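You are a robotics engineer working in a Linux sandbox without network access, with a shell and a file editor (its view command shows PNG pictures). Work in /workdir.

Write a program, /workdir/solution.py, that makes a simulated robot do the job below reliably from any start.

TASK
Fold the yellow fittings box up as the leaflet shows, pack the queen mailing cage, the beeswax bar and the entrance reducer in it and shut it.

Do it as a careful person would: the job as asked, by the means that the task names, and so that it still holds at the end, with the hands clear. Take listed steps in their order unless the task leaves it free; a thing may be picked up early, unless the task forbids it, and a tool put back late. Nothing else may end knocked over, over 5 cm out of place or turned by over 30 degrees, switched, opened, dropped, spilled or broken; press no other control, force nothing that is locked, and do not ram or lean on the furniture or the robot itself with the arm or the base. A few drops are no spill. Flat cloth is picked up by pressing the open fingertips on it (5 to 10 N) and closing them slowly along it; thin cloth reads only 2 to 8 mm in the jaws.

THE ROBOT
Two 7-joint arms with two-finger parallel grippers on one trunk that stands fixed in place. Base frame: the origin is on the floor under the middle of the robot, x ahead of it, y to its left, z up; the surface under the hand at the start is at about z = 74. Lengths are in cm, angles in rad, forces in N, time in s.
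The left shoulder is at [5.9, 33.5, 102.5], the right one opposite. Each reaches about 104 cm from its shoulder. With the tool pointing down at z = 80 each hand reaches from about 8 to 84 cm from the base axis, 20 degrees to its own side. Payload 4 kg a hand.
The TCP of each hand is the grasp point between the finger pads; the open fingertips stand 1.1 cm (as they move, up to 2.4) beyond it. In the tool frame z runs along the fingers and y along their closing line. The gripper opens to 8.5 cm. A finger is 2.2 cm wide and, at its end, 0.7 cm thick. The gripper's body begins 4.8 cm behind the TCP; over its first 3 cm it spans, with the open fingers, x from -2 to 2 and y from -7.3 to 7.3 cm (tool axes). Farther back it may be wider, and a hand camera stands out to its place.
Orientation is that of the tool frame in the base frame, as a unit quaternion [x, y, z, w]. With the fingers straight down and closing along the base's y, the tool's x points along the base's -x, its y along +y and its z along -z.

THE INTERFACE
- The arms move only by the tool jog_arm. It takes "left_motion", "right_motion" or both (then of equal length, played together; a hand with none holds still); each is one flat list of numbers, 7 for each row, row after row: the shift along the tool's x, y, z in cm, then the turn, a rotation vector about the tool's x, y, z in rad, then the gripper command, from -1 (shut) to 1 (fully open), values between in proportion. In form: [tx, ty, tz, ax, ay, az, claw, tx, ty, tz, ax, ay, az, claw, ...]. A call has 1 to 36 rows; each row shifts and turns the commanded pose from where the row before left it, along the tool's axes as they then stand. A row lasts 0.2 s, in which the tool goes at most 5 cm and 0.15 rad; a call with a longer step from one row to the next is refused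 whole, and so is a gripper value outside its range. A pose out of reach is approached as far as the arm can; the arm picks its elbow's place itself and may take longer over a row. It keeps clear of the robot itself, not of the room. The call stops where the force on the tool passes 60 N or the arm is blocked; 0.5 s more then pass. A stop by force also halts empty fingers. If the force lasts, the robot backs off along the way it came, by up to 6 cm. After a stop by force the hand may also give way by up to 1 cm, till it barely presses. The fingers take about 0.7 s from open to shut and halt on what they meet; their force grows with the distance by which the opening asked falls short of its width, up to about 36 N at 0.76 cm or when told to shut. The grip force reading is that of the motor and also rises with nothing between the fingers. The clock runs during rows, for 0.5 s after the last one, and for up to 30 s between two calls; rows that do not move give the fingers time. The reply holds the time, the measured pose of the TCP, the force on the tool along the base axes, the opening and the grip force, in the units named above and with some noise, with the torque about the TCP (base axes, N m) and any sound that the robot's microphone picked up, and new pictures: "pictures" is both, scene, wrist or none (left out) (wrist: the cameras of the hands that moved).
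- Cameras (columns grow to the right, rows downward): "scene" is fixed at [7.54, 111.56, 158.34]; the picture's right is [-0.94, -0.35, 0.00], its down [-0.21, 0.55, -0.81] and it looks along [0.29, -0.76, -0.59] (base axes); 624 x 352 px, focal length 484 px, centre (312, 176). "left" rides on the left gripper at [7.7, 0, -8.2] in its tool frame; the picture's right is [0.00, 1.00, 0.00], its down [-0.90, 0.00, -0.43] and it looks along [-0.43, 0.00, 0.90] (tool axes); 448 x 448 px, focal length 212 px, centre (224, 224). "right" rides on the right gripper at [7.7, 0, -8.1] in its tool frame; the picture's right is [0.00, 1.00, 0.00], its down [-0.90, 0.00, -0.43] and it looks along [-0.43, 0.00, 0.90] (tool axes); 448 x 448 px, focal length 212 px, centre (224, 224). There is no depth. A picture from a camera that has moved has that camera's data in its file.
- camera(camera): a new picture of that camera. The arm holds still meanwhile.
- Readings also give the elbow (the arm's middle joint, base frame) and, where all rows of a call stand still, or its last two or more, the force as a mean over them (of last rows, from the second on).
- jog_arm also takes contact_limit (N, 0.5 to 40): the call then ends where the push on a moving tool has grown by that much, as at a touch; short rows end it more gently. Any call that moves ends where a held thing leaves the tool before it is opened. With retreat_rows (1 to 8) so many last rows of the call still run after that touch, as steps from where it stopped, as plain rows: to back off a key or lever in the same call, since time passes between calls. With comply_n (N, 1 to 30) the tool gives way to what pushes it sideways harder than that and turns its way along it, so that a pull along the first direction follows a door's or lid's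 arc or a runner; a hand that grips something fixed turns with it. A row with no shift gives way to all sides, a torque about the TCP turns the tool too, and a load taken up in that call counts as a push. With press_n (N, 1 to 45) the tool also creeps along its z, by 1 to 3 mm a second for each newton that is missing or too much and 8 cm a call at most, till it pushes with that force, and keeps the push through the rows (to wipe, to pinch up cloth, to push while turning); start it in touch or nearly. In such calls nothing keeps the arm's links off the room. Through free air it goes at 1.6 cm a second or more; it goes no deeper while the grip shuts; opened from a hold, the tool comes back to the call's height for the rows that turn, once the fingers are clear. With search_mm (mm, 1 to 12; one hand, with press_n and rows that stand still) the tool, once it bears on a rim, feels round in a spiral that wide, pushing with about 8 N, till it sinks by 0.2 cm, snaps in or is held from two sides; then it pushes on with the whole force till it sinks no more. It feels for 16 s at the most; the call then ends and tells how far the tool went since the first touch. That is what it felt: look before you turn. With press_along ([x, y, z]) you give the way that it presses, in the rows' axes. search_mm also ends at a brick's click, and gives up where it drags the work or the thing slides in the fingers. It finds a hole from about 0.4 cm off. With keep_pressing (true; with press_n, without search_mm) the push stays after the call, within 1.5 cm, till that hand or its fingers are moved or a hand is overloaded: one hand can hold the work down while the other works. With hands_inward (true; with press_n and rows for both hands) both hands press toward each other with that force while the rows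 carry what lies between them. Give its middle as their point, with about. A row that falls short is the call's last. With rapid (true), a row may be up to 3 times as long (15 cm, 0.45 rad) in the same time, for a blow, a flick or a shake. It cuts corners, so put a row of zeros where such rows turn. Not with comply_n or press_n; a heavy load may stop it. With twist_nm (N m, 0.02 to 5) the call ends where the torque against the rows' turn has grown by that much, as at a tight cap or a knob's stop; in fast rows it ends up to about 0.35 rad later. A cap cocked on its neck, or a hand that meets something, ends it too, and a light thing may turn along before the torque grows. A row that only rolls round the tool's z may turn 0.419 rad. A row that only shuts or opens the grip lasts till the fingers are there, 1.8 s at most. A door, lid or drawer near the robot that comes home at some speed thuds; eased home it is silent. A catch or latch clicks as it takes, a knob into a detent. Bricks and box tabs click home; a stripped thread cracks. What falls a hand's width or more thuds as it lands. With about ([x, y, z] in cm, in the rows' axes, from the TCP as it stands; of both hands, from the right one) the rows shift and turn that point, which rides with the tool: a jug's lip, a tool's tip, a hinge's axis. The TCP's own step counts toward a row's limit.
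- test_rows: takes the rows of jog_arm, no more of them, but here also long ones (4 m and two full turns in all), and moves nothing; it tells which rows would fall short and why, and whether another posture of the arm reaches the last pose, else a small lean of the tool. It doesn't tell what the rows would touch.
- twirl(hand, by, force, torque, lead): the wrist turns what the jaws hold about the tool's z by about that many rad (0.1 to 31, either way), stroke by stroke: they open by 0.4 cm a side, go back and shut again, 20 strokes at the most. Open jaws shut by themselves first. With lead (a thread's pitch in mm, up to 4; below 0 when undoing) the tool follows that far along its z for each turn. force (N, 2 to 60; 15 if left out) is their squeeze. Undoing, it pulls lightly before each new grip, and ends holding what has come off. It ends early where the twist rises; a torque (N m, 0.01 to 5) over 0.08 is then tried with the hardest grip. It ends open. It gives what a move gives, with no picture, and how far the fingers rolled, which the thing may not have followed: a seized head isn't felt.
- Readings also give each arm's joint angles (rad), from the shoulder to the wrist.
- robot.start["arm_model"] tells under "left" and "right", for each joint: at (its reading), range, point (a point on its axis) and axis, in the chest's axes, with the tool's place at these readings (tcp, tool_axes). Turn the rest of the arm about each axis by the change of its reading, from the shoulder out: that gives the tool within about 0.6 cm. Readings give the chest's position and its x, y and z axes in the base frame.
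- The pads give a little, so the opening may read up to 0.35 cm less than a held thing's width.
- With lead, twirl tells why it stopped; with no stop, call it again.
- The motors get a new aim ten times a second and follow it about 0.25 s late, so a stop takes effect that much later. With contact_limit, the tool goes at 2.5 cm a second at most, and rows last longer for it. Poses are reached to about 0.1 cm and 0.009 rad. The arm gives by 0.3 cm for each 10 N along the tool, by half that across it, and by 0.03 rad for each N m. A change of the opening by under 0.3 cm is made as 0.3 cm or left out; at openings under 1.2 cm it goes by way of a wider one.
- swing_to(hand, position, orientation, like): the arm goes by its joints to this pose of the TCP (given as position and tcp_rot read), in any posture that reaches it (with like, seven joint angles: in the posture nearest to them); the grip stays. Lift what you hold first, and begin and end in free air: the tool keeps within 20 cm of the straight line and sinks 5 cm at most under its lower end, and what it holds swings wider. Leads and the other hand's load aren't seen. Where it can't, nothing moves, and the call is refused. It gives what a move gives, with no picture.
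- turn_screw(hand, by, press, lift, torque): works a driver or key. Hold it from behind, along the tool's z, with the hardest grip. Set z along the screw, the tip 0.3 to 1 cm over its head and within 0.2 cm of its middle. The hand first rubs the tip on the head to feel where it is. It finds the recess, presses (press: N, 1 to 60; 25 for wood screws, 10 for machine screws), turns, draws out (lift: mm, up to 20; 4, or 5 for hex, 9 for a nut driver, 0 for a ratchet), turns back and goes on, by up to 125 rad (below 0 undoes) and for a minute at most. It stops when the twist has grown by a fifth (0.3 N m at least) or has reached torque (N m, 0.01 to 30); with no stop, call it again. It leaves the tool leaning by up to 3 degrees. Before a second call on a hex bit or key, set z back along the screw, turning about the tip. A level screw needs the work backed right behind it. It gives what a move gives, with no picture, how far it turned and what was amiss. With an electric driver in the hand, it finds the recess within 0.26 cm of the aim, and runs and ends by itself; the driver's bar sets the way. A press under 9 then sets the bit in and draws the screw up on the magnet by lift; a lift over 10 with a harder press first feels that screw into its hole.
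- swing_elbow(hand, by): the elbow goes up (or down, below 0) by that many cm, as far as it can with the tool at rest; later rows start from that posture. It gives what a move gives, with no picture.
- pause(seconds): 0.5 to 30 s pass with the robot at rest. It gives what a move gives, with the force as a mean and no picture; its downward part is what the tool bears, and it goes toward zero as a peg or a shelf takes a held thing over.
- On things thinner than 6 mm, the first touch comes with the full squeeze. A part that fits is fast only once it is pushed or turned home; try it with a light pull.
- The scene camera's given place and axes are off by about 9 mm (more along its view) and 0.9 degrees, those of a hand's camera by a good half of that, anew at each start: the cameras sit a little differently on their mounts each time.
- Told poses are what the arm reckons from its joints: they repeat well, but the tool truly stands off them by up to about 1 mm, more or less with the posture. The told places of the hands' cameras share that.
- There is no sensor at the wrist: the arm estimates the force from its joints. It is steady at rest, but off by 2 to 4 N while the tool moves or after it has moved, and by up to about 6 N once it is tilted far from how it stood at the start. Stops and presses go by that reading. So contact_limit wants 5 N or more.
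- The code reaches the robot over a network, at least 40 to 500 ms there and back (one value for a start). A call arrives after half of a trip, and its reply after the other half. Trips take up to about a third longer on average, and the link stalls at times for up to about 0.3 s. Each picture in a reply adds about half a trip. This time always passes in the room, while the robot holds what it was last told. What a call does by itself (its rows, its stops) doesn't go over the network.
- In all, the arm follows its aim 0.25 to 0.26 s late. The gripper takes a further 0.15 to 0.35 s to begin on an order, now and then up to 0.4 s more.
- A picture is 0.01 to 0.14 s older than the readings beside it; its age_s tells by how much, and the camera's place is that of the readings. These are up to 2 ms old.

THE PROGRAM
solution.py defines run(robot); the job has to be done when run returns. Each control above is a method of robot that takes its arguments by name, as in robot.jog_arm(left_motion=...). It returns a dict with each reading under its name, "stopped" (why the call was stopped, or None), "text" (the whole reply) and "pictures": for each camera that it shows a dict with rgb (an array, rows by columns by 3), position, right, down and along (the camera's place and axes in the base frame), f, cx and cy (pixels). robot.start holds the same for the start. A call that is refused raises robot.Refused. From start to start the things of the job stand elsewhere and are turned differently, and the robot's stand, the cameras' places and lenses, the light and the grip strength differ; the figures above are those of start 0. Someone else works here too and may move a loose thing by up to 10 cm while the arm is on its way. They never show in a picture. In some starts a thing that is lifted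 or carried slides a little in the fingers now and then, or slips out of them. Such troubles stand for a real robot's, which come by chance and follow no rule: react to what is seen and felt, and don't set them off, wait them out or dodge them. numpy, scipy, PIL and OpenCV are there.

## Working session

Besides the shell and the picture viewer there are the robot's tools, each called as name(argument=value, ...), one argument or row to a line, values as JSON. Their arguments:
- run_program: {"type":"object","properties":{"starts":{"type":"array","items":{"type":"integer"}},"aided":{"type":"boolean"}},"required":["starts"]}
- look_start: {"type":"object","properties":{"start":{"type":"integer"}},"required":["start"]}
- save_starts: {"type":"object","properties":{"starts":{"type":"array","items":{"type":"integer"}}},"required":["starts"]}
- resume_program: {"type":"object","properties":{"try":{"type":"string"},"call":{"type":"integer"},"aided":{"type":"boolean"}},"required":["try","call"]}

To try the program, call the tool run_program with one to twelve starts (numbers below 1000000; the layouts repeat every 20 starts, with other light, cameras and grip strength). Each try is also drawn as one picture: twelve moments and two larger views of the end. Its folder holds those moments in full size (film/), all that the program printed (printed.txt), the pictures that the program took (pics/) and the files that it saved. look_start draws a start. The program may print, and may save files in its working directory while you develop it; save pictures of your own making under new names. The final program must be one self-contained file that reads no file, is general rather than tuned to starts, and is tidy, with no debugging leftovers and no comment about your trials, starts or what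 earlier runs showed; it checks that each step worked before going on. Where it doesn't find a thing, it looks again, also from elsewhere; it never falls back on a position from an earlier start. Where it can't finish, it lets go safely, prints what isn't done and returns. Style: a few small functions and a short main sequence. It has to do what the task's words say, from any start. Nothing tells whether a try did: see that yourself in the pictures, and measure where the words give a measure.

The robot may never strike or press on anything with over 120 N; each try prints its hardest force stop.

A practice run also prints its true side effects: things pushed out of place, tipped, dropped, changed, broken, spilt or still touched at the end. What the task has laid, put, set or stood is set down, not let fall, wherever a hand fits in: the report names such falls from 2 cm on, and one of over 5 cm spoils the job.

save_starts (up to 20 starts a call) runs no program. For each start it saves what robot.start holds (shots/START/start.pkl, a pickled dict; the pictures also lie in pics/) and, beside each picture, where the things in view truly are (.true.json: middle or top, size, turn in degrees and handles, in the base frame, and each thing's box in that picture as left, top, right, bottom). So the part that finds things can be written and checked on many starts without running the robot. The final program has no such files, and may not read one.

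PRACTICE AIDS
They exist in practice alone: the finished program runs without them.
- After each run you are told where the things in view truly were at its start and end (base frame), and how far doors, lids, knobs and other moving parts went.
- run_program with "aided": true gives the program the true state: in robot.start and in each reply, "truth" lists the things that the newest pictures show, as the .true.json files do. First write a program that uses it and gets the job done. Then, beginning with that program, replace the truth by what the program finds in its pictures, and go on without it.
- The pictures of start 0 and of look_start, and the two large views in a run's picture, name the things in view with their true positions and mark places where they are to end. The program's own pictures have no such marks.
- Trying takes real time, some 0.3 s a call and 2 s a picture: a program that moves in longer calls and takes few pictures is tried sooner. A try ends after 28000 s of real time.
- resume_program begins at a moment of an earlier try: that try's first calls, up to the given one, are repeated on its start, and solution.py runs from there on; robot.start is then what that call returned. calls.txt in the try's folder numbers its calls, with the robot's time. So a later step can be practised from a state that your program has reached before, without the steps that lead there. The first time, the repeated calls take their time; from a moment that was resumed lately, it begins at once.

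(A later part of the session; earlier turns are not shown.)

```bash
cd /workdir; dev/l 135 | sed -e 's/nS=90 //; s/fS=90 //; s/.FE=90 //g; s/FW=.. WT=.. IW=..//'
```

```text
  sync [47.94 15.71 74.  ] 0.2 6
        box [-0.  -0.   0.2] 0.0 0 fBE=-34 
  sync [47.94 15.71 74.  ] 0.2 6
6 clamp r tip [-0.05 -7.3   2.13] err [-0.05  0.01 -0.05] 0.005 F [ 0.5 -2.9 -0.5] w 0.97  elb [ 18.   4. 119.]
        box [0.1 0.1 0.2] 0.0 0 nBE=-34 fBE=-34 
  sync [47.98 15.76 74.  ] -0.2 6
9 ear90 l tip [-4.69  8.58  1.33] err [-0.04  0.01  0.03] 0.002 F [-2.  4. -1.] w 0.0  elb [ 31.  39. 136.]
        box [0.  0.  0.2] 0.0 0 nBE=89 fBE=-33 
10 earmax l tip [-6.23  3.85  1.32] err [ 0.06 -0.01  0.03] 0.008 F [-1.8  1.3 -2.6] w 0.0  elb [ 34.  32. 134.]
        box [-0.1  0.   0.2] 0.0 0 nBE=163 fBE=-33 
11 free l tip [-5.64 10.34  8.06] err [ 0.   -0.02  0.06] 0.004 F [-1.9  2.3 -0.2] w 0.0  elb [ 23.  40. 140.]
        box [ 0.  -0.1  0.2] 0.0 0 nBE=84 fBE=-33 
14 ear90 l tip [4.72 8.59 1.3 ] err [ 0.06  0.01 -0.  ] 0.008 F [-0.9  3.1 -1.5] w 0.0  elb [ 35.  41. 132.]
        box [ 0.  -0.1  0.2] 0.0 0 nBE=84 fBE=88 
15 earmax l tip [6.37 3.83 1.27] err [ 0.07 -0.03 -0.03] 0.001 F [-3.2  1.6 -2.1] w 0.0  elb [ 34.  30. 134.]
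        box [0.  0.  0.2] 0.0 0 nBE=84 fBE=164 
16 free l tip [ 5.65 10.38  8.02] err [-0.01  0.02  0.02] 0.006 F [-2.   2.2 -1.5] w 0.0  elb [ 33.  41. 134.]
        box [ 0.  -0.1  0.2] 0.0 0 nBE=84 fBE=85 
MARK 16
21 hold r tip [-2.8  17.61  0.78] err [ 0.18  0.15 -0.15] 0.013 F [ -4.7 -12.4  29.4] w 4.88  elb [ 22.   3. 118.]
  sync [48.04 15.84 74.  ] -0.2 6
23 table l tip [-0.03 32.8   0.07] err [0. 0. 0.] 0.008 F [0.1 1.5 1.6] w 3.0 touch elb [ 30.  50. 133.]
24 bite l tip [-0.06 31.84  0.1 ] err [-0.05  1.24  0.03] 0.025 F [-0.8 23.  -0.3] w 3.0  elb [ 30.  48. 133.]
25 lift l tip [ 0.02 29.6   3.71] err [0.03 0.65 0.73] 0.018 F [-5.1 13.6 12.7] w 3.08  elb [ 29.  47. 135.]
        box [-0.  -0.   0.2] 0.0 0 fBE=85 FW=89 WT=90 FL=31
  sync [48.04 15.84 74.  ] -0.3 7
28 over l tip [ 0.12 24.82  0.69] err [0.13 0.16 0.78] 0.010 F [-4.8  4.9 17. ] w 3.15  elb [ 31.  44. 134.]
        box [-0.  -0.   0.2] 0.0 0 fBE=85 FW=89 WT=90 FL=172
        box [-0.   0.1  0.2] 0.0 0 fBE=85 FW=89 WT=90 FL=92
31 over l tip [ 0.1  24.86  0.69] err [0.1  0.2  0.78] 0.005 F [-3.   4.4 17.7] w 3.15  elb [ 31.  44. 134.]
        box [-0.   0.1  0.2] 0.0 0 fBE=85 FW=89 WT=90 FL=172
        box [-0.   0.1  0.2] 0.0 0 nBE=84 fBE=85 FW=89 WT=90 FL=97
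35 table l tip [14.2  20.28  0.33] err [0. 0. 0.] 0.003 F [-0.4  1.2 -1.7] w 3.0 touch elb [ 39.  48. 124.]
36 bite l tip [11.99 20.3   0.36] err [-0.02 -0.    0.03] 0.002 F [0.6 1.6 1.4] w 3.0  elb [ 38.  48. 126.]
37 lift l tip [10.37 20.27  3.17] err [ 0.01 -0.03 -0.07] 0.002 F [ 0.4  1.1 -1.6] w 3.0  elb [ 36.  48. 128.]
        box [-0.   0.1  0.2] 0.0 0 nBE=84 fBE=85 IW=89 FL=97
  sync [48.03 15.91 74.  ] -0.4 6
40 over l tip [ 6.18 20.34  0.33] err [0.08 0.04 0.43] 0.002 F [-2.8  1.2  7.8] w 3.0  elb [ 35.  49. 129.]
        box [-0.  -0.   0.2] 0.0 0 nBE=84 fBE=85 WT=90 FL=97
        box [-0.  -0.   0.2] 0.0 0 nBE=84 fBE=85 IW=89 FL=97
48 hold r tip [ 3.21 17.64  0.79] err [ 0.24  0.09 -0.13] 0.021 F [-3.6 -8.7 29.6] w 4.92  elb [ 27.   1. 115.]
  sync [48.06 15.94 74.  ] -0.3 6
50 table l tip [-14.15  20.28   0.09] err [0. 0. 0.] 0.005 F [-0.   2.6 -1.5] w 3.0 touch elb [ 28.  63. 122.]
51 bite l tip [-12.79  20.48   0.06] err [-0.74  0.18 -0.03] 0.020 F [-16.1   6.1   4.6] w 3.08  elb [ 28.  63. 122.]
52 lift l tip [-11.1   20.47   3.11] err [-0.69  0.16  0.11] 0.023 F [-15.1   3.7   5.6] w 3.08  elb [ 27.  63. 123.]
        box [0.7 0.3 0.2] 0.0 0 nS=89 fS=89 nBE=84 fBE=85 WT=90 FL=97 nW=22
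  sync [48.84 16.16 74.  ] -0.3 6
55 over l tip [-6.31 20.29  0.68] err [-0.21 -0.01  0.77] 0.004 F [-9.8  1.  20.1] w 3.15  elb [ 30.  62. 121.]
        box [-0.   0.   0.2] 0.0 0 nS=89 fS=89 nBE=84 fBE=85 WT=90 FL=97 nW=172
        box [-0.   0.   0.2] 0.0 0 nS=89 fS=89 nBE=84 fBE=85 IW=89 FL=97 nW=92
  sync [48.51 15.93 74.  ] 0.0 6
        box [-0.  -0.   0.2] 0.0 0 fS=89 nBE=84 fBE=85 FW=89 WT=90 FL=97 nW=92
```

```bash
cd /workdir; ls; ls dev; cat dev/lib2.py; cat dev/mk dev/l
```

```text
dev
pics
runs
shots
solution.py
start0
fk.py
hands.py
l
lib0.py
lib1.py
lib2.py
mk
mont.py
rect.py
steps.py
import numpy as np, cv2, pickle
from scipy.spatial.transform import Rotation as Rot
np.set_printoptions(precision=2, suppress=True, linewidth=160)
L,R='left','right'
HANDS=(L,R)
def unit(v):
    v=np.asarray(v,float); return v/np.linalg.norm(v)
def rot(axis,deg): return Rot.from_rotvec(unit(axis)*np.radians(deg)).as_matrix()
def rz(d): return rot([0,0,1],d)
DOWN=np.diag([-1.,1,-1])
def ext(w): return float(np.interp(w,[0,1,2.13,4.24,6.44,7.5,8.52],[2.38,2.4,2.39,2.23,1.76,1.45,1.07]))
def log(*a):
    with open('log.txt','a') as f: print(*a,file=f)
def att(yaw,lu=0,lv=0):
    "tool attitude: yaw, and lean of the wrist towards +u / +v, degrees"
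    return Rot.from_rotvec(np.radians([-lv,lu,0])).as_matrix()@rz(yaw)@DOWN
def sin(a): return np.sin(np.radians(a))
def cos(a): return np.cos(np.radians(a))
SHORT={'left side':'nS','right side':'fS','left front ear':'nFE','right front ear':'fFE','left back ear':'nBE','right back ear':'fBE','front wall':'FW','wall top':'WT','inner wall':'IW','back wall':'BW','lid':'LID','lid flap':'FL','left lid wing':'nW','right lid wing':'fW'}
class Bot:
    def __init__(s,robot):
        s.r=robot; s.last=robot.start
        s.cmd={h:s.pose(h) for h in HANDS}
        s.w={h:s.last[h+'_grip_width'] for h in HANDS}
        s.truth={}; s.note(); s.n=0; s.O=np.array([0,0,74.]); s.B=np.eye(3); s.yaw0=0
    def loc(s,p): return s.B.T@(np.array(p)-s.O)
    def note(s):
        s.new=[]
        for t in s.last.get('truth',[]) or []:
            n=t['name'].replace('yellow fittings box','').strip() or 'box'; s.truth[n]=t; s.new.append(n)
    def pose(s,h):
        return np.array(s.last[h+'_position'],float),Rot.from_quat(s.last[h+'_tcp_rot']).as_matrix()
    def rows(s,h,way,step,ang):
        p0,R0=s.cmd[h]; out=[]
        for p,Q,w in way:
            rv=Rot.from_matrix(R0.T@Q).as_rotvec()
            n=int(max(1,np.ceil(np.linalg.norm(p-p0)/step),np.ceil(np.linalg.norm(rv)/ang)))
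            out+=[(p0+(p-p0)*k/n,R0@Rot.from_rotvec(rv*k/n).as_matrix(),w) for k in range(1,n+1)]
            p0,R0=p,Q
        return out
    def flat(s,h,poses):
        p0,R0=s.cmd[h]; out=[]
        for p,Q,w in poses:
            out+=[*(R0.T@(p-p0)),*Rot.from_matrix(R0.T@Q).as_rotvec(),np.clip(w/4.26-1,-1,1)]; p0,R0=p,Q
        return [float(v) for v in out]
    def path(s,h,way,step=4.0,ang=0.14,tag='',show=None,**kw):
        poses=s.rows(h,way,step,ang); text=''
        while poses:
            part,poses=poses[:36],poses[36:]
            k=dict(kw)
            if show and not poses: k['pictures']=show
            s.last=s.r.jog_arm(**{h+'_motion':s.flat(h,part)},**k); s.n+=1
            s.cmd[h]=part[-1][:2]; s.w[h]=part[-1][2]
            st=s.last['stopped']
            if 'click' in s.last['text'].lower() or 'sound' in s.last['text'].lower() or 'heard' in s.last['text'].lower(): log('   TEXT',[l for l in s.last['text'].split('\n') if 'click' in l.lower() or 'sound' in l.lower() or 'heard' in l.lower()])
            if st:
                row=int(st.split('row ')[1].split()[0].strip(':,')) if 'row ' in st else len(part)
                row=min(row,len(part))
                if 'held thing left' in st:
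                    s.cmd[h]=s.pose(h); poses=s.rows(h,part[row-1:]+poses,step,ang); continue
                s.cmd[h]=(s.pose(h)[0],part[row-1][1]) if 'as was asked' in st else s.pose(h)
                if 'as was asked' not in st: log('   STOP',st)
                break
        q,Q=s.pose(h); p,Rc=s.cmd[h]
        if tag: log(s.n,tag,h[0],'tip',s.loc(q+Q[:,2]*ext(s.last[h+'_grip_width'])),'err',s.B.T@(q-p),'%.3f'%Rot.from_matrix(Q.T@Rc).magnitude(),'F',np.round(s.B.T@s.last[h+'_force'],1),'w',s.last[h+'_grip_width'],'touch' if s.last['stopped'] else '','elb',np.round(s.last[h+'_elbow']))
        if 'press_n' in kw: s.cmd[h]=(q,Rc)
        s.note()
        if show: s.state()
        return s.last
    def sync(s,look=None):
        if look: s.last={**s.last,**s.r.camera(camera=look)}; s.note()
        t=s.truth['box']
        A=[];Bp=[]
        for n,q in (('box',(0,0)),('back wall',(0,7.65)),('front wall',(0,-7.65)),('left side',(-8.65,0)),('right side',(8.65,0)),('lid',(0,12.46)),('lid flap',(0,26.75))):
            if n in s.new and (n not in('lid','lid flap') or abs(s.truth['back wall']['now'])<2):
                A.append(q); Bp.append(s.truth[n]['centre' if n=='box' else 'pivot'][:2])
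        A=np.array(A,float);Bp=np.array(Bp); yaw=t['yaw']
        if len(A)>2:
            a=A-A.mean(0); c=Bp-Bp.mean(0); yaw=np.degrees(np.arctan2((a[:,0]*c[:,1]-a[:,1]*c[:,0]).sum(),(a*c).sum()))
        s.yaw0=yaw; s.B=rz(yaw); s.O=np.array([*(Bp.mean(0)-s.B[:2,:2]@A.mean(0)),74.]) if len(A) else np.array([*t['centre'][:2],74.])
        log('  sync',s.O,'%.1f'%yaw,len(A))
    def tip(s,p,A,w,off=(0,0,0)):
        Rw=s.B@A
        return (s.O+s.B@np.array(p,float)-Rw@(np.array(off,float)+[0,0,ext(w)]),Rw,w)
    def state(s,tag=''):
        t=s.truth['box']
        log('      ',tag,'box',np.round(s.loc(t['centre']),1),t['yaw'],t['tilt'],' '.join('%s=%.0f'%(SHORT[n],s.truth[n]['now']) for n in SHORT if n in s.new and abs(s.truth[n]['now'])>0.9))
    def yaw(s,h):
        x=s.cmd[h][1]; z=x[:,2]; ax=np.cross(z,[0,0,-1]); a=np.arcsin(np.clip(np.linalg.norm(ax),0,1))
        x=Rot.from_rotvec(ax/(np.linalg.norm(ax)+1e-9)*a).as_matrix()@x[:,0]
        y=np.degrees(np.arctan2(-x[1],-x[0]))
        q7=np.degrees(s.last[h+'_joint angles'][6])
        guess=(139-q7) if h==L else -(143-q7)
        return y+360*np.round((guess-y)/360)
    def travel(s,h,goal,yaw,height=14,**kw):
        "up, across with the wrist turned the way its joint allows, and down to goal"
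        p0,R0=s.cmd[h]; p1,R1,w=goal; y0=s.yaw(h); y1=yaw+s.yaw0
        T0=Rot.from_matrix(R0@(rz(y0)@DOWN).T).as_rotvec(); T1=Rot.from_matrix(R1@(rz(y1)@DOWN).T).as_rotvec()
        a=np.array([*p0[:2],max(p0[2],74+height)]); c=np.array([*p1[:2],max(p1[2],74+height)])
        way=[(a,R0,s.w[h])]
        n=int(max(abs(y1-y0)/7.5,np.linalg.norm(c-a)/4,1))+1
        for k in range(1,n+1):
            f=k/n; way.append((a+(c-a)*f,Rot.from_rotvec(T0+(T1-T0)*f).as_matrix()@rz(y0+(y1-y0)*f)@DOWN,w))
        r=s.path(h,way+[goal],ang=0.149,**kw)
        q,Q=s.pose(h)
        if np.linalg.norm(q-p1)>0.2 or Rot.from_matrix(Q.T@R1).magnitude()>0.02:
            log('  TRAVEL off',h,q-p1,Rot.from_matrix(Q.T@R1).magnitude(),s.last[h+'_joint angles'])
            s.cmd[h]=(q,Q); r=s.path(h,[goal])
        else: s.cmd[h]=(p1+0.5*(q-p1),R1)
        return r
    def hold(s,h,u,v,yaw,lu=0,lv=0,w=3,force=30,z=0.3):
        A=att(yaw,lu,lv)
        off=(-1.1*np.sign(A[2,0]),0,0) if abs(A[2,0])>.1 else (0,0,0)
        s.travel(h,s.tip([u,v,z+1.0],A,w,off),yaw)
        s.press(h,[u,v,z-0.8],A,w,off,force)
    def press(s,h,p,A,w,off=(0,0,0),force=30):
        s.path(h,[s.tip(p,A,w,off)],step=.25,contact_limit=5)
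        p,Q=s.cmd[h]
        s.path(h,[(p,Q,w)]*8,press_n=force,keep_pressing=True,press_along=[float(x) for x in Q.T@[0,0,-1]],tag='hold')
    def elbow(s,h,by=10):
        e=s.last[h+'_elbow']; s.last=s.r.swing_elbow(hand=h,by=by); s.cmd[h]=s.pose(h); log('  elbow',h,e,s.last[h+'_elbow'],s.last[h+'_joint angles'])
    def release(s,h,up=12):
        q,Q=s.pose(h); s.cmd[h]=(q,Q)
        s.path(h,[(q+[0,0,1.5],Q,s.w[h])],step=0.5)
        s.path(h,[(q+[0,0,up],Q,s.w[h])]); s.cmd[h]=s.pose(h)
    def park(s,h):
        s.travel(h,s.tip([0,30 if h==L else -26,22],att(0),s.w[h]),0)
#!/bin/bash
cd /workdir; cat dev/lib2.py dev/steps.py > solution.py; cat >> solution.py
#!/bin/bash
cat $(ls -dt /workdir/runs/* | head -1)/log.txt | cut -c1-${1:-170}
```

```bash
cd /workdir; cat dev/steps.py; cat dev/hands.py dev/rect.py dev/fk.py dev/mont.py
```

```text
def lift_flat(b,h,hinge,out,width,yaw,w=3,top=70,bite=1.35,show=None):
    hinge=np.array([*hinge,0.]); out=np.array([*out,0.]); A=att(yaw)
    off=(-1.1*np.sign(A[:,0]@out),0,0)
    T=lambda r,z:b.tip(hinge+out*r+[0,0,z],A,w,off)
    b.travel(h,T(width+1,0.8),yaw)
    b.path(h,[T(width+1,-0.6)],step=.2,contact_limit=5,tag='table')
    z0=b.loc(b.pose(h)[0])[2]-ext(w)
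    b.path(h,[T(width-bite,z0)],step=.4,tag='bite')
    arc=[T((width-bite+a/70*0.4)*cos(a),z0+(width-bite+a/70*0.4)*sin(a)) for a in np.arange(10,top+1,10)]
    b.path(h,arc,step=.8,tag='lift',show=show)
    b.path(h,[T((width+.8)*cos(top),(width+.8)*sin(top)),T(width+1.5,(width+.8)*sin(top))],step=1,show='wrist')
    return T
def sweep(T,width,a0,a1,r):
    way=[]
    for a in np.linspace(a0,a1,int(abs(a1-a0)/7)+2):
        if a<=90: way.append(T(width*cos(a)+0.15,min(r-0.2,width*sin(a)-1.3)))
        else: way.append(T(r*cos(a)+0.15*sin(a),0.15+r*sin(a)-0.15*cos(a)))
    return way
def side(b,s):
    folder,holder=(R,L) if s<0 else (L,R)
    b.hold(holder,-s*5.5,0,180 if s<0 else 0)
    b.sync(holder)
    yaw=0 if s<0 else 180
    T=lift_flat(b,folder,(s*8.65,0),(s,0),4.8,yaw)
    b.sync()
    b.path(folder,[T(6.3,0.8)])
    b.path(folder,sweep(T,4.8,25,150,4.1),tag='over',show='wrist')
    r,z=-3.9,1.6
    for k in range(12):
        b.path(folder,[T(r,z)],step=.3,tag='press',show='wrist')
        tip=b.loc(b.pose(folder)[0])[2]-ext(3)
        if tip<1.85: break
        dz=np.clip(tip-1.8,.15,.4); z-=dz; r-=dz*.4
    b.path(folder,sweep(T,4.8,150,75,4.1)+[T(3,3.9),T(3,9)],show='both')
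    b.release(holder)
def ear(b,h,s,e,yaw,over=163):
    wide=(1.1,0.8) if yaw%180==0 else (0.8,1.1)
    def F(t,z=1.3,r=4.0,lean=10):
        d=0.15+wide[0]*abs(cos(t))+wide[1]*abs(sin(t))
        a,c=r*sin(t)-d*cos(t),r*cos(t)+d*sin(t)
        return b.tip([s*(8.65-a),e*(7.32+c),z],att(yaw,s*lean*cos(t),e*lean*sin(t)),0)
    b.travel(h,F(-62,7),yaw)
    b.path(h,[F(-62)])
    b.path(h,[F(t) for t in range(-50,91,10)],tag='ear90',show='wrist')
    b.path(h,[F(t) for t in np.linspace(100,over,8)],tag='earmax',show='wrist')
    b.path(h,[F(t) for t in np.linspace(over,65,8)]+[F(65,8)],tag='free',show='wrist')
def front(b):
    T=lift_flat(b,R,(0,-7.65),(0,-1),10.0,-90,bite=0.9,top=60)
    b.sync()
def chain(fw,wt,iw,d):
    a,c,e=fw,fw+wt,fw+wt+iw
    return np.array([-7.65-4.81*cos(a)-.67*cos(c)-d*cos(e)-.15*sin(e),.15+4.81*sin(a)+.67*sin(c)+d*sin(e)-.15*cos(e)])
def roll(b,yaw=-180,lam=40,u=4.5):
    k=np.sign(att(yaw)[1,1])
    def F(p,lean,w,face=0): return b.tip([u,*p],att(yaw,0,-lean),w,(0,k*(w/2+face),0))
    b.travel(R,F((-19.5,1.4),lam,0,.7),yaw,tag='down')
    b.path(R,[F((-15.3,1.4),lam,0,.7)],step=1,tag='under',show='wrist')
    way=[]
    for f in np.linspace(0,1,10):
        p=chain(11+77*f,12+10*f,1+5*f,3.2); way.append(F(p,lam,np.interp(p[1],[5,8],[0,5.35]),.7))
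    b.path(R,way,step=1,tag='raise',show='wrist')
    b.path(R,[F(chain(90,wt,iw,3.3),lam,5.35,np.interp(wt,[35,60],[.5,0])) for wt,iw in ((35,10),(48,16),(60,24))],step=.4,tag='t84',show='wrist')
    for grp in (((65,35),(65,53)),((66,69),),((68,82),(70,92),(75,97),(80,100))):
        way=[]
        for wt,iw in grp:
            p=chain(90,wt,iw,3.3); d=p-[-7.8,min(2.4,p[1])]; lean=max(0,np.degrees(np.arctan2(d[1],d[0])))
            way.append(F(p,lean,np.hypot(*d)))
        b.path(R,way,step=.3,ang=.05,tag='t%d'%(wt+iw),show='wrist')
    b.path(R,way[-1:]*3,tag='still',show='wrist')
def seat(b,u=-6):
    b.release(L,6)
    B=att(0,-14,12); off=(1.1,0,0)
    b.travel(L,b.tip([u,-7.0,6.6],B,0,off),0,height=10,tag='above',show='both')
    b.path(L,[b.tip([u,-7.0,4.6],B,0,off)],step=.25,contact_limit=6,tag='touch',show='wrist')
    for f in (8,14,20,30):
        p,Q=b.cmd[L]
        r=b.path(L,[(p,Q,0)]*6,press_n=f,keep_pressing=True,press_along=[float(x) for x in Q.T@[0,0,-1]],tag='press',show='both')
        log([l for l in r['text'].split('\n') if not l.startswith(('left_','right_','chest','time','left joints','right joints'))][:6])
    b.release(L,6)
def txt(r): log([l for l in r['text'].split('\n') if not l.startswith(('left_','right_','chest','time','left joints','right joints'))][:6])
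def clamp(b,u=0,yaw=-180):
    A=att(yaw)
    b.travel(R,b.tip([u,-7.32,7],A,3.5),yaw,height=9)
    b.path(R,[b.tip([u,-7.32,2.2],A,3.5)],step=2)
    b.path(R,[b.tip([u,-7.32,2.2],A,0)]*5,tag='clamp',show='wrist')
def unclamp(b):
    p,Q=b.cmd[R]
    b.path(R,[(p,Q,3.5)]*4+[(p+[0,0,8],Q,3.5)])
def crease(b,hinge,out,yaw,width=3.9,times=1):
    T=lift_flat(b,L,hinge,out,width,yaw,bite=1.2)
    b.sync()
    b.path(L,[T(width+1.5,0.7)])
    b.path(L,sweep(T,width,25,170,3.1)+[T(-3.2,.3),T(-3.2,-.1)],tag='over',show='wrist')
    for k in range(times-1):
        b.path(L,sweep(T,width,175,90,3.1),show='wrist')
        b.path(L,sweep(T,width,90,170,3.1)+[T(-3.2,.3),T(-3.2,-.1)],tag='over',show='wrist')
    b.path(L,sweep(T,width,175,75,3.1)+[T(2.5,3),T(2.5,8)],show='both')
import numpy as np,sys
from scipy.spatial import cKDTree
sys.path.insert(0,'/workdir/dev')
from lib2 import att,ext,rz,rot
def boxp(x0,x1,y0,y1,z0,z1,s=.5):
    g=[np.linspace(a,b,max(2,int((b-a)/s)+1)) for a,b in((x0,x1),(y0,y1),(z0,z1))]
    return np.stack(np.meshgrid(*g),-1).reshape(-1,3)
def cyl(r,z0,z1):
    a,z=np.meshgrid(np.radians(np.arange(0,360,8)),np.arange(z0,z1+.1,.5)); return np.stack([r*np.cos(a),r*np.sin(a),z],-1).reshape(-1,3)
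def hand(w):
    e=ext(w); P={}
    f=[];l=[]
    for k in(-1,1):
        for z in np.arange(e,e-3.9,-.3):
            t=.7+.5*(e-z)/3.9; f.append(boxp(-1.1,1.1,w/2,w/2+t,z,z+1e-3)*[1,k,1])
        ky=np.interp(w,[0,4.2,8.5],[6.1,6.6,7.1]); kz=np.interp(w,[0,4.2,8.5],[-6.4,-7.2,-8.9])
        for z in np.arange(e-3.9,kz-1,-.3):
            y=np.interp(z,[kz-1,kz,e-5.4,e-3.9],[ky-.6,ky,w/2+3.1,w/2+1.3]); y0=np.interp(z,[-5,e-3.9],[0,w/2])
            l.append(boxp(-1.95,1.95,y0,y,z,z+1e-3)*[1,k,1])
    P['finger']=np.vstack(f); P['link']=np.vstack(l)
    P['body']=np.vstack([boxp(-2,2,-4,4,-10,-5),cyl(3.9,-15,-9.5)])
    P['block']=boxp(-5.3,-3.3,-2,2,-12,-8.3)
    P['cam']=np.vstack([boxp(6.8,9.8,-1.6,1.6,-11.3,-8.3),boxp(3.7,7,-.5,.5,-12,-10.5)])
    P['module']=boxp(3,8,-5.4,5.4,-17.8,-15)
    P['wrist']=cyl(4.6,-36,-15)
    return P
def place(p,A,w,off=(0,0,0)):
    t=np.array(p,float)-A@(np.array(off,float)+[0,0,ext(w)])
    return {k:v@A.T+t for k,v in hand(w).items()}
def gap(a,b,n=2):
    out=[]
    for kb,vb in b.items():
        T=cKDTree(vb)
        for ka,va in a.items(): out.append((round(float(T.query(va)[0].min()),1),ka,kb))
    return sorted(out)[:n]
if __name__=='__main__':
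    for ur in (0,3,5.5):
        Rh=place([ur,-7.33,1.8],att(-180),1)
        for ul,yaw,lu,lv,w in ((-6,0,0,35,0),(-6,90,0,45,0),(-6,90,0,60,0),(-6,90,-10,45,0),(-6,60,0,45,0),(-6,0,-10,45,0),(-6,0,-15,25,0)):
            print(ur,(ul,yaw,lu,lv),gap(Rh,place([ul,-7,6],att(yaw,lu,lv),w)))
import numpy as np, cv2, json
def load(f):
    c=json.load(open(f+'.json')); c={k:np.array(v) for k,v in c.items()}; c['bgr']=cv2.imread(f+'.png'); return c
def proj(c,P):
    d=P-c['position']; z=d@c['along']
    return np.stack([c['cx']+c['f']*(d@c['right'])/z,c['cy']+c['f']*(d@c['down'])/z],-1)
def rect(c,o,ex,ey,w,h,s):
    u,v=np.meshgrid(np.arange(int(w*s))/s,np.arange(int(h*s))/s)
    uv=proj(c,o+u[...,None]*ex+v[...,None]*ey).astype(np.float32)
    return cv2.remap(c['bgr'],uv[...,0]-0.5,uv[...,1]-0.5,cv2.INTER_CUBIC)
import numpy as np, pickle
from scipy.spatial.transform import Rotation as Rot
np.set_printoptions(precision=2, suppress=True, linewidth=160)
def fk(S,h,q):
    m=S['arm_model'][h]
    Rm=np.eye(3); t=np.zeros(3); pts=[]
    for p,a,q0,qq in zip(m['point'],m['axis'],m['at'],q):
        p=Rm@np.array(p)+t; a=Rm@np.array(a); pts.append(p)
        Q=Rot.from_rotvec(a*(qq-q0)).as_matrix(); Rm=Q@Rm; t=Q@(t-p)+p
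    pts.append(Rm@np.array(m['tcp'])+t)
    return np.array(pts)+S['chest position'],Rm@np.array(m['tool_axes']).T
if __name__=='__main__':
    S=pickle.load(open('shots/4/start.pkl','rb'))
    print(fk(S,'right',[-0.476, 0.81, -0.956, 2.019, -0.173, 0.316, 2.918])[0])
    print(fk(S,'right',S['right_joint angles'])[0], S['right_elbow'])
    for i in range(20):
        S=pickle.load(open('shots/%d/start.pkl'%i,'rb')); print(i,S['right_elbow'],S['right_position'],S['left_elbow'],S['left_position'])
import sys,cv2,glob,numpy as np,os
run=sorted(glob.glob('/workdir/runs/*'),key=os.path.getmtime)[-1] if sys.argv[1]=='-' else glob.glob('/workdir/runs/%s*'%sys.argv[1])[0]
kind=sys.argv[2]; fs=sorted(glob.glob(run+'/pics/*_%s.png'%kind))
if len(sys.argv)>3: fs=eval('fs[%s]'%sys.argv[3]) if ':' in sys.argv[3] else [fs[int(i)] for i in sys.argv[3].split(',')]
ims=[]
for f in fs:
    im=cv2.imread(f)
    if kind=='scene':
        x0,y0,w,h=eval(sys.argv[4]) if len(sys.argv)>4 else (170,80,240,200)
        im=cv2.resize(im[y0:y0+h,x0:x0+w],(448,int(448*h/w)),interpolation=cv2.INTER_CUBIC)
    cv2.putText(im,os.path.basename(f)[:3],(5,20),0,0.7,(255,255,255),2); ims.append(im)
n=min(4,len(ims)) if len(ims)!=6 else 3
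while len(ims)%n: ims.append(ims[0]*0)
cv2.imwrite('/workdir/pics/m.png',np.vstack([np.hstack(ims[i:i+n]) for i in range(0,len(ims),n)]))
print(len(fs))
```

```bash
cd /workdir; ls runs | tail -8; sed -n '/^def run/,$p' solution.py; dev/l; cat runs/025_start4/calls.txt | tail -30; ls shots/4 shots/4/pics pics | head -80
```

```text
018_start4
019_start4
020_start4
021_start4
022_start4
023_start4
024_start4
025_start4
def run(robot):
    b=Bot(robot); b.sync(R); b.state()
    b.travel(L,b.tip([0,12,14],att(270),0),270)
    p,Q=b.cmd[R]; b.path(R,[(p+[0,0,6],Q,3.5)]); b.sync(R)
    clamp(b); b.sync()
    ear(b,L,-1,1,270); ear(b,L,1,1,270); log('MARK',b.n)
    b.travel(L,b.tip([0,32,12],att(270),3),270)
    unclamp(b)
    b.hold(R,-3,16.5,-90,0,-30,w=4.5); b.sync(R)
    crease(b,(0,26.75),(0,1),270,times=2)
    crease(b,(8.2,20.3),(1,0),180)
    b.travel(L,b.tip([0,32,12],att(0),3),0)
    b.release(R,3); b.hold(R,3,16.5,-90,0,-30,w=4.5); b.sync(R)
    crease(b,(-8.2,20.3),(-1,0),0)
    b.travel(L,b.tip([0,36,12],att(90),3),90)
    b.release(R,6); b.sync(L); b.state()
  sync [47.94 15.71 74.  ] 0.2 6
        box [-0.  -0.   0.2] 0.0 0 nS=90 fS=90 nFE=90 fFE=90 fBE=-34 FW=89 WT=92 IW=87
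  sync [47.94 15.71 74.  ] 0.2 6
6 clamp r tip [-0.05 -7.3   2.13] err [-0.05  0.01 -0.05] 0.005 F [ 0.5 -2.9 -0.5] w 0.97  elb [ 18.   4. 119.]
        box [0.1 0.1 0.2] 0.0 0 nS=90 fS=90 nFE=90 fFE=90 nBE=-34 fBE=-34 FW=90 WT=92 IW=89
  sync [47.98 15.76 74.  ] -0.2 6
9 ear90 l tip [-4.69  8.58  1.33] err [-0.04  0.01  0.03] 0.002 F [-2.  4. -1.] w 0.0  elb [ 31.  39. 136.]
        box [0.  0.  0.2] 0.0 0 nS=90 fS=90 fFE=90 nBE=89 fBE=-33 FW=90 WT=92 IW=89
10 earmax l tip [-6.23  3.85  1.32] err [ 0.06 -0.01  0.03] 0.008 F [-1.8  1.3 -2.6] w 0.0  elb [ 34.  32. 134.]
        box [-0.1  0.   0.2] 0.0 0 nS=90 fS=90 fFE=90 nBE=163 fBE=-33 FW=90 WT=92 IW=89
11 free l tip [-5.64 10.34  8.06] err [ 0.   -0.02  0.06] 0.004 F [-1.9  2.3 -0.2] w 0.0  elb [ 23.  40. 140.]
        box [ 0.  -0.1  0.2] 0.0 0 nS=90 fS=90 fFE=90 nBE=84 fBE=-33 FW=90 WT=92 IW=89
14 ear90 l tip [4.72 8.59 1.3 ] err [ 0.06  0.01 -0.  ] 0.008 F [-0.9  3.1 -1.5] w 0.0  elb [ 35.  41. 132.]
        box [ 0.  -0.1  0.2] 0.0 0 nS=90 fS=90 fFE=90 nBE=84 fBE=88 FW=90 WT=92 IW=89
15 earmax l tip [6.37 3.83 1.27] err [ 0.07 -0.03 -0.03] 0.001 F [-3.2  1.6 -2.1] w 0.0  elb [ 34.  30. 134.]
        box [0.  0.  0.2] 0.0 0 nS=90 fS=90 fFE=90 nBE=84 fBE=164 FW=90 WT=92 IW=89
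16 free l tip [ 5.65 10.38  8.02] err [-0.01  0.02  0.02] 0.006 F [-2.   2.2 -1.5] w 0.0  elb [ 33.  41. 134.]
        box [ 0.  -0.1  0.2] 0.0 0 nS=90 fS=90 fFE=90 nBE=84 fBE=85 FW=90 WT=92 IW=89
MARK 16
21 hold r tip [-2.8  17.61  0.78] err [ 0.18  0.15 -0.15] 0.013 F [ -4.7 -12.4  29.4] w 4.88  elb [ 22.   3. 118.]
  sync [48.04 15.84 74.  ] -0.2 6
23 table l tip [-0.03 32.8   0.07] err [0. 0. 0.] 0.008 F [0.1 1.5 1.6] w 3.0 touch elb [ 30.  50. 133.]
24 bite l tip [-0.06 31.84  0.1 ] err [-0.05  1.24  0.03] 0.025 F [-0.8 23.  -0.3] w 3.0  elb [ 30.  48. 133.]
25 lift l tip [ 0.02 29.6   3.71] err [0.03 0.65 0.73] 0.018 F [-5.1 13.6 12.7] w 3.08  elb [ 29.  47. 135.]
        box [-0.  -0.   0.2] 0.0 0 nS=90 fS=90 fBE=85 FW=89 WT=90 FL=31
  sync [48.04 15.84 74.  ] -0.3 7
28 over l tip [ 0.12 24.82  0.69] err [0.13 0.16 0.78] 0.010 F [-4.8  4.9 17. ] w 3.15  elb [ 31.  44. 134.]
        box [-0.  -0.   0.2] 0.0 0 nS=90 fS=90 fBE=85 FW=89 WT=90 FL=172
        box [-0.   0.1  0.2] 0.0 0 nS=90 fS=90 fBE=85 FW=89 WT=90 FL=92
31 over l tip [ 0.1  24.86  0.69] err [0.1  0.2  0.78] 0.005 F [-3.   4.4 17.7] w 3.15  elb [ 31.  44. 134.]
        box [-0.   0.1  0.2] 0.0 0 nS=90 fS=90 fBE=85 FW=89 WT=90 FL=172
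        box [-0.   0.1  0.2] 0.0 0 nS=90 fS=90 nBE=84 fBE=85 FW=89 WT=90 FL=97
35 table l tip [14.2  20.28  0.33] err [0. 0. 0.] 0.003 F [-0.4  1.2 -1.7] w 3.0 touch elb [ 39.  48. 124.]
36 bite l tip [11.99 20.3   0.36] err [-0.02 -0.    0.03] 0.002 F [0.6 1.6 1.4] w 3.0  elb [ 38.  48. 126.]
37 lift l tip [10.37 20.27  3.17] err [ 0.01 -0.03 -0.07] 0.002 F [ 0.4  1.1 -1.6] w 3.0  elb [ 36.  48. 128.]
        box [-0.   0.1  0.2] 0.0 0 nS=90 fS=90 nBE=84 fBE=85 IW=89 FL=97
  sync [48.03 15.91 74.  ] -0.4 6
40 over l tip [ 6.18 20.34  0.33] err [0.08 0.04 0.43] 0.002 F [-2.8  1.2  7.8] w 3.0  elb [ 35.  49. 129.]
        box [-0.  -0.   0.2] 0.0 0 nS=90 fS=90 nBE=84 fBE=85 WT=90 FL=97
        box [-0.  -0.   0.2] 0.0 0 nS=90 fS=90 nBE=84 fBE=85 IW=89 FL=97
48 hold r tip [ 3.21 17.64  0.79] err [ 0.24  0.09 -0.13] 0.021 F [-3.6 -8.7 29.6] w 4.92  elb [ 27.   1. 115.]
  sync [48.06 15.94 74.  ] -0.3 6
50 table l tip [-14.15  20.28   0.09] err [0. 0. 0.] 0.005 F [-0.   2.6 -1.5] w 3.0 touch elb [ 28.  63. 122.]
51 bite l tip [-12.79  20.48   0.06] err [-0.74  0.18 -0.03] 0.020 F [-16.1   6.1   4.6] w 3.08  elb [ 28.  63. 122.]
52 lift l tip [-11.1   20.47   3.11] err [-0.69  0.16  0.11] 0.023 F [-15.1   3.7   5.6] w 3.08  elb [ 27.  63. 123.]
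        box [0.7 0.3 0.2] 0.0 0 nS=89 fS=89 nBE=84 fBE=85 WT=90 FL=97 nW=22
  sync [48.84 16.16 74.  ] -0.3 6
55 over l tip [-6.31 20.29  0.68] err [-0.21 -0.01  0.77] 0.004 F [-9.8  1.  20.1] w 3.15  elb [ 30.  62. 121.]
        box [-0.   0.   0.2] 0.0 0 nS=89 fS=89 nBE=84 fBE=85 WT=90 FL=97 nW=172
        box [-0.   0.   0.2] 0.0 0 nS=89 fS=89 nBE=84 fBE=85 IW=89 FL=97 nW=92
  sync [48.51 15.93 74.  ] 0.0 6
        box [-0.  -0.   0.2] 0.0 0 fS=89 nBE=84 fBE=85 FW=89 WT=90 FL=97 nW=92
118 257.6 s jog_arm
119 259.1 s jog_arm
120 261.7 s jog_arm
121 263.7 s jog_arm
122 265.6 s jog_arm
123 267.2 s jog_arm
124 272.6 s jog_arm
125 277.1 s jog_arm
126 283.2 s jog_arm
127 284.4 s jog_arm
128 285.4 s jog_arm
129 286.2 s jog_arm
130 288.6 s jog_arm
131 290.9 s jog_arm
132 293.1 s jog_arm
133 293.2 s camera
134 295.7 s jog_arm
135 297.4 s jog_arm
136 299.2 s jog_arm
137 301.2 s jog_arm
138 303.0 s jog_arm
139 303.9 s jog_arm
140 309.3 s jog_arm
141 311.3 s jog_arm
142 314.8 s jog_arm
143 318.5 s jog_arm
144 319.7 s jog_arm
145 320.7 s jog_arm
146 321.7 s jog_arm
147 321.8 s camera
pics:
blank.png
hand.png
layouts.png
leaf8.png
leaflet.png
lefts.png
m.png
scenes0.png
scenes1.png

shots/4:
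pics
start.pkl

shots/4/pics:
000_left.json
000_left.png
000_left.true.json
000_right.json
000_right.png
000_right.true.json
000_scene.json
000_scene.png
000_scene.true.json
```

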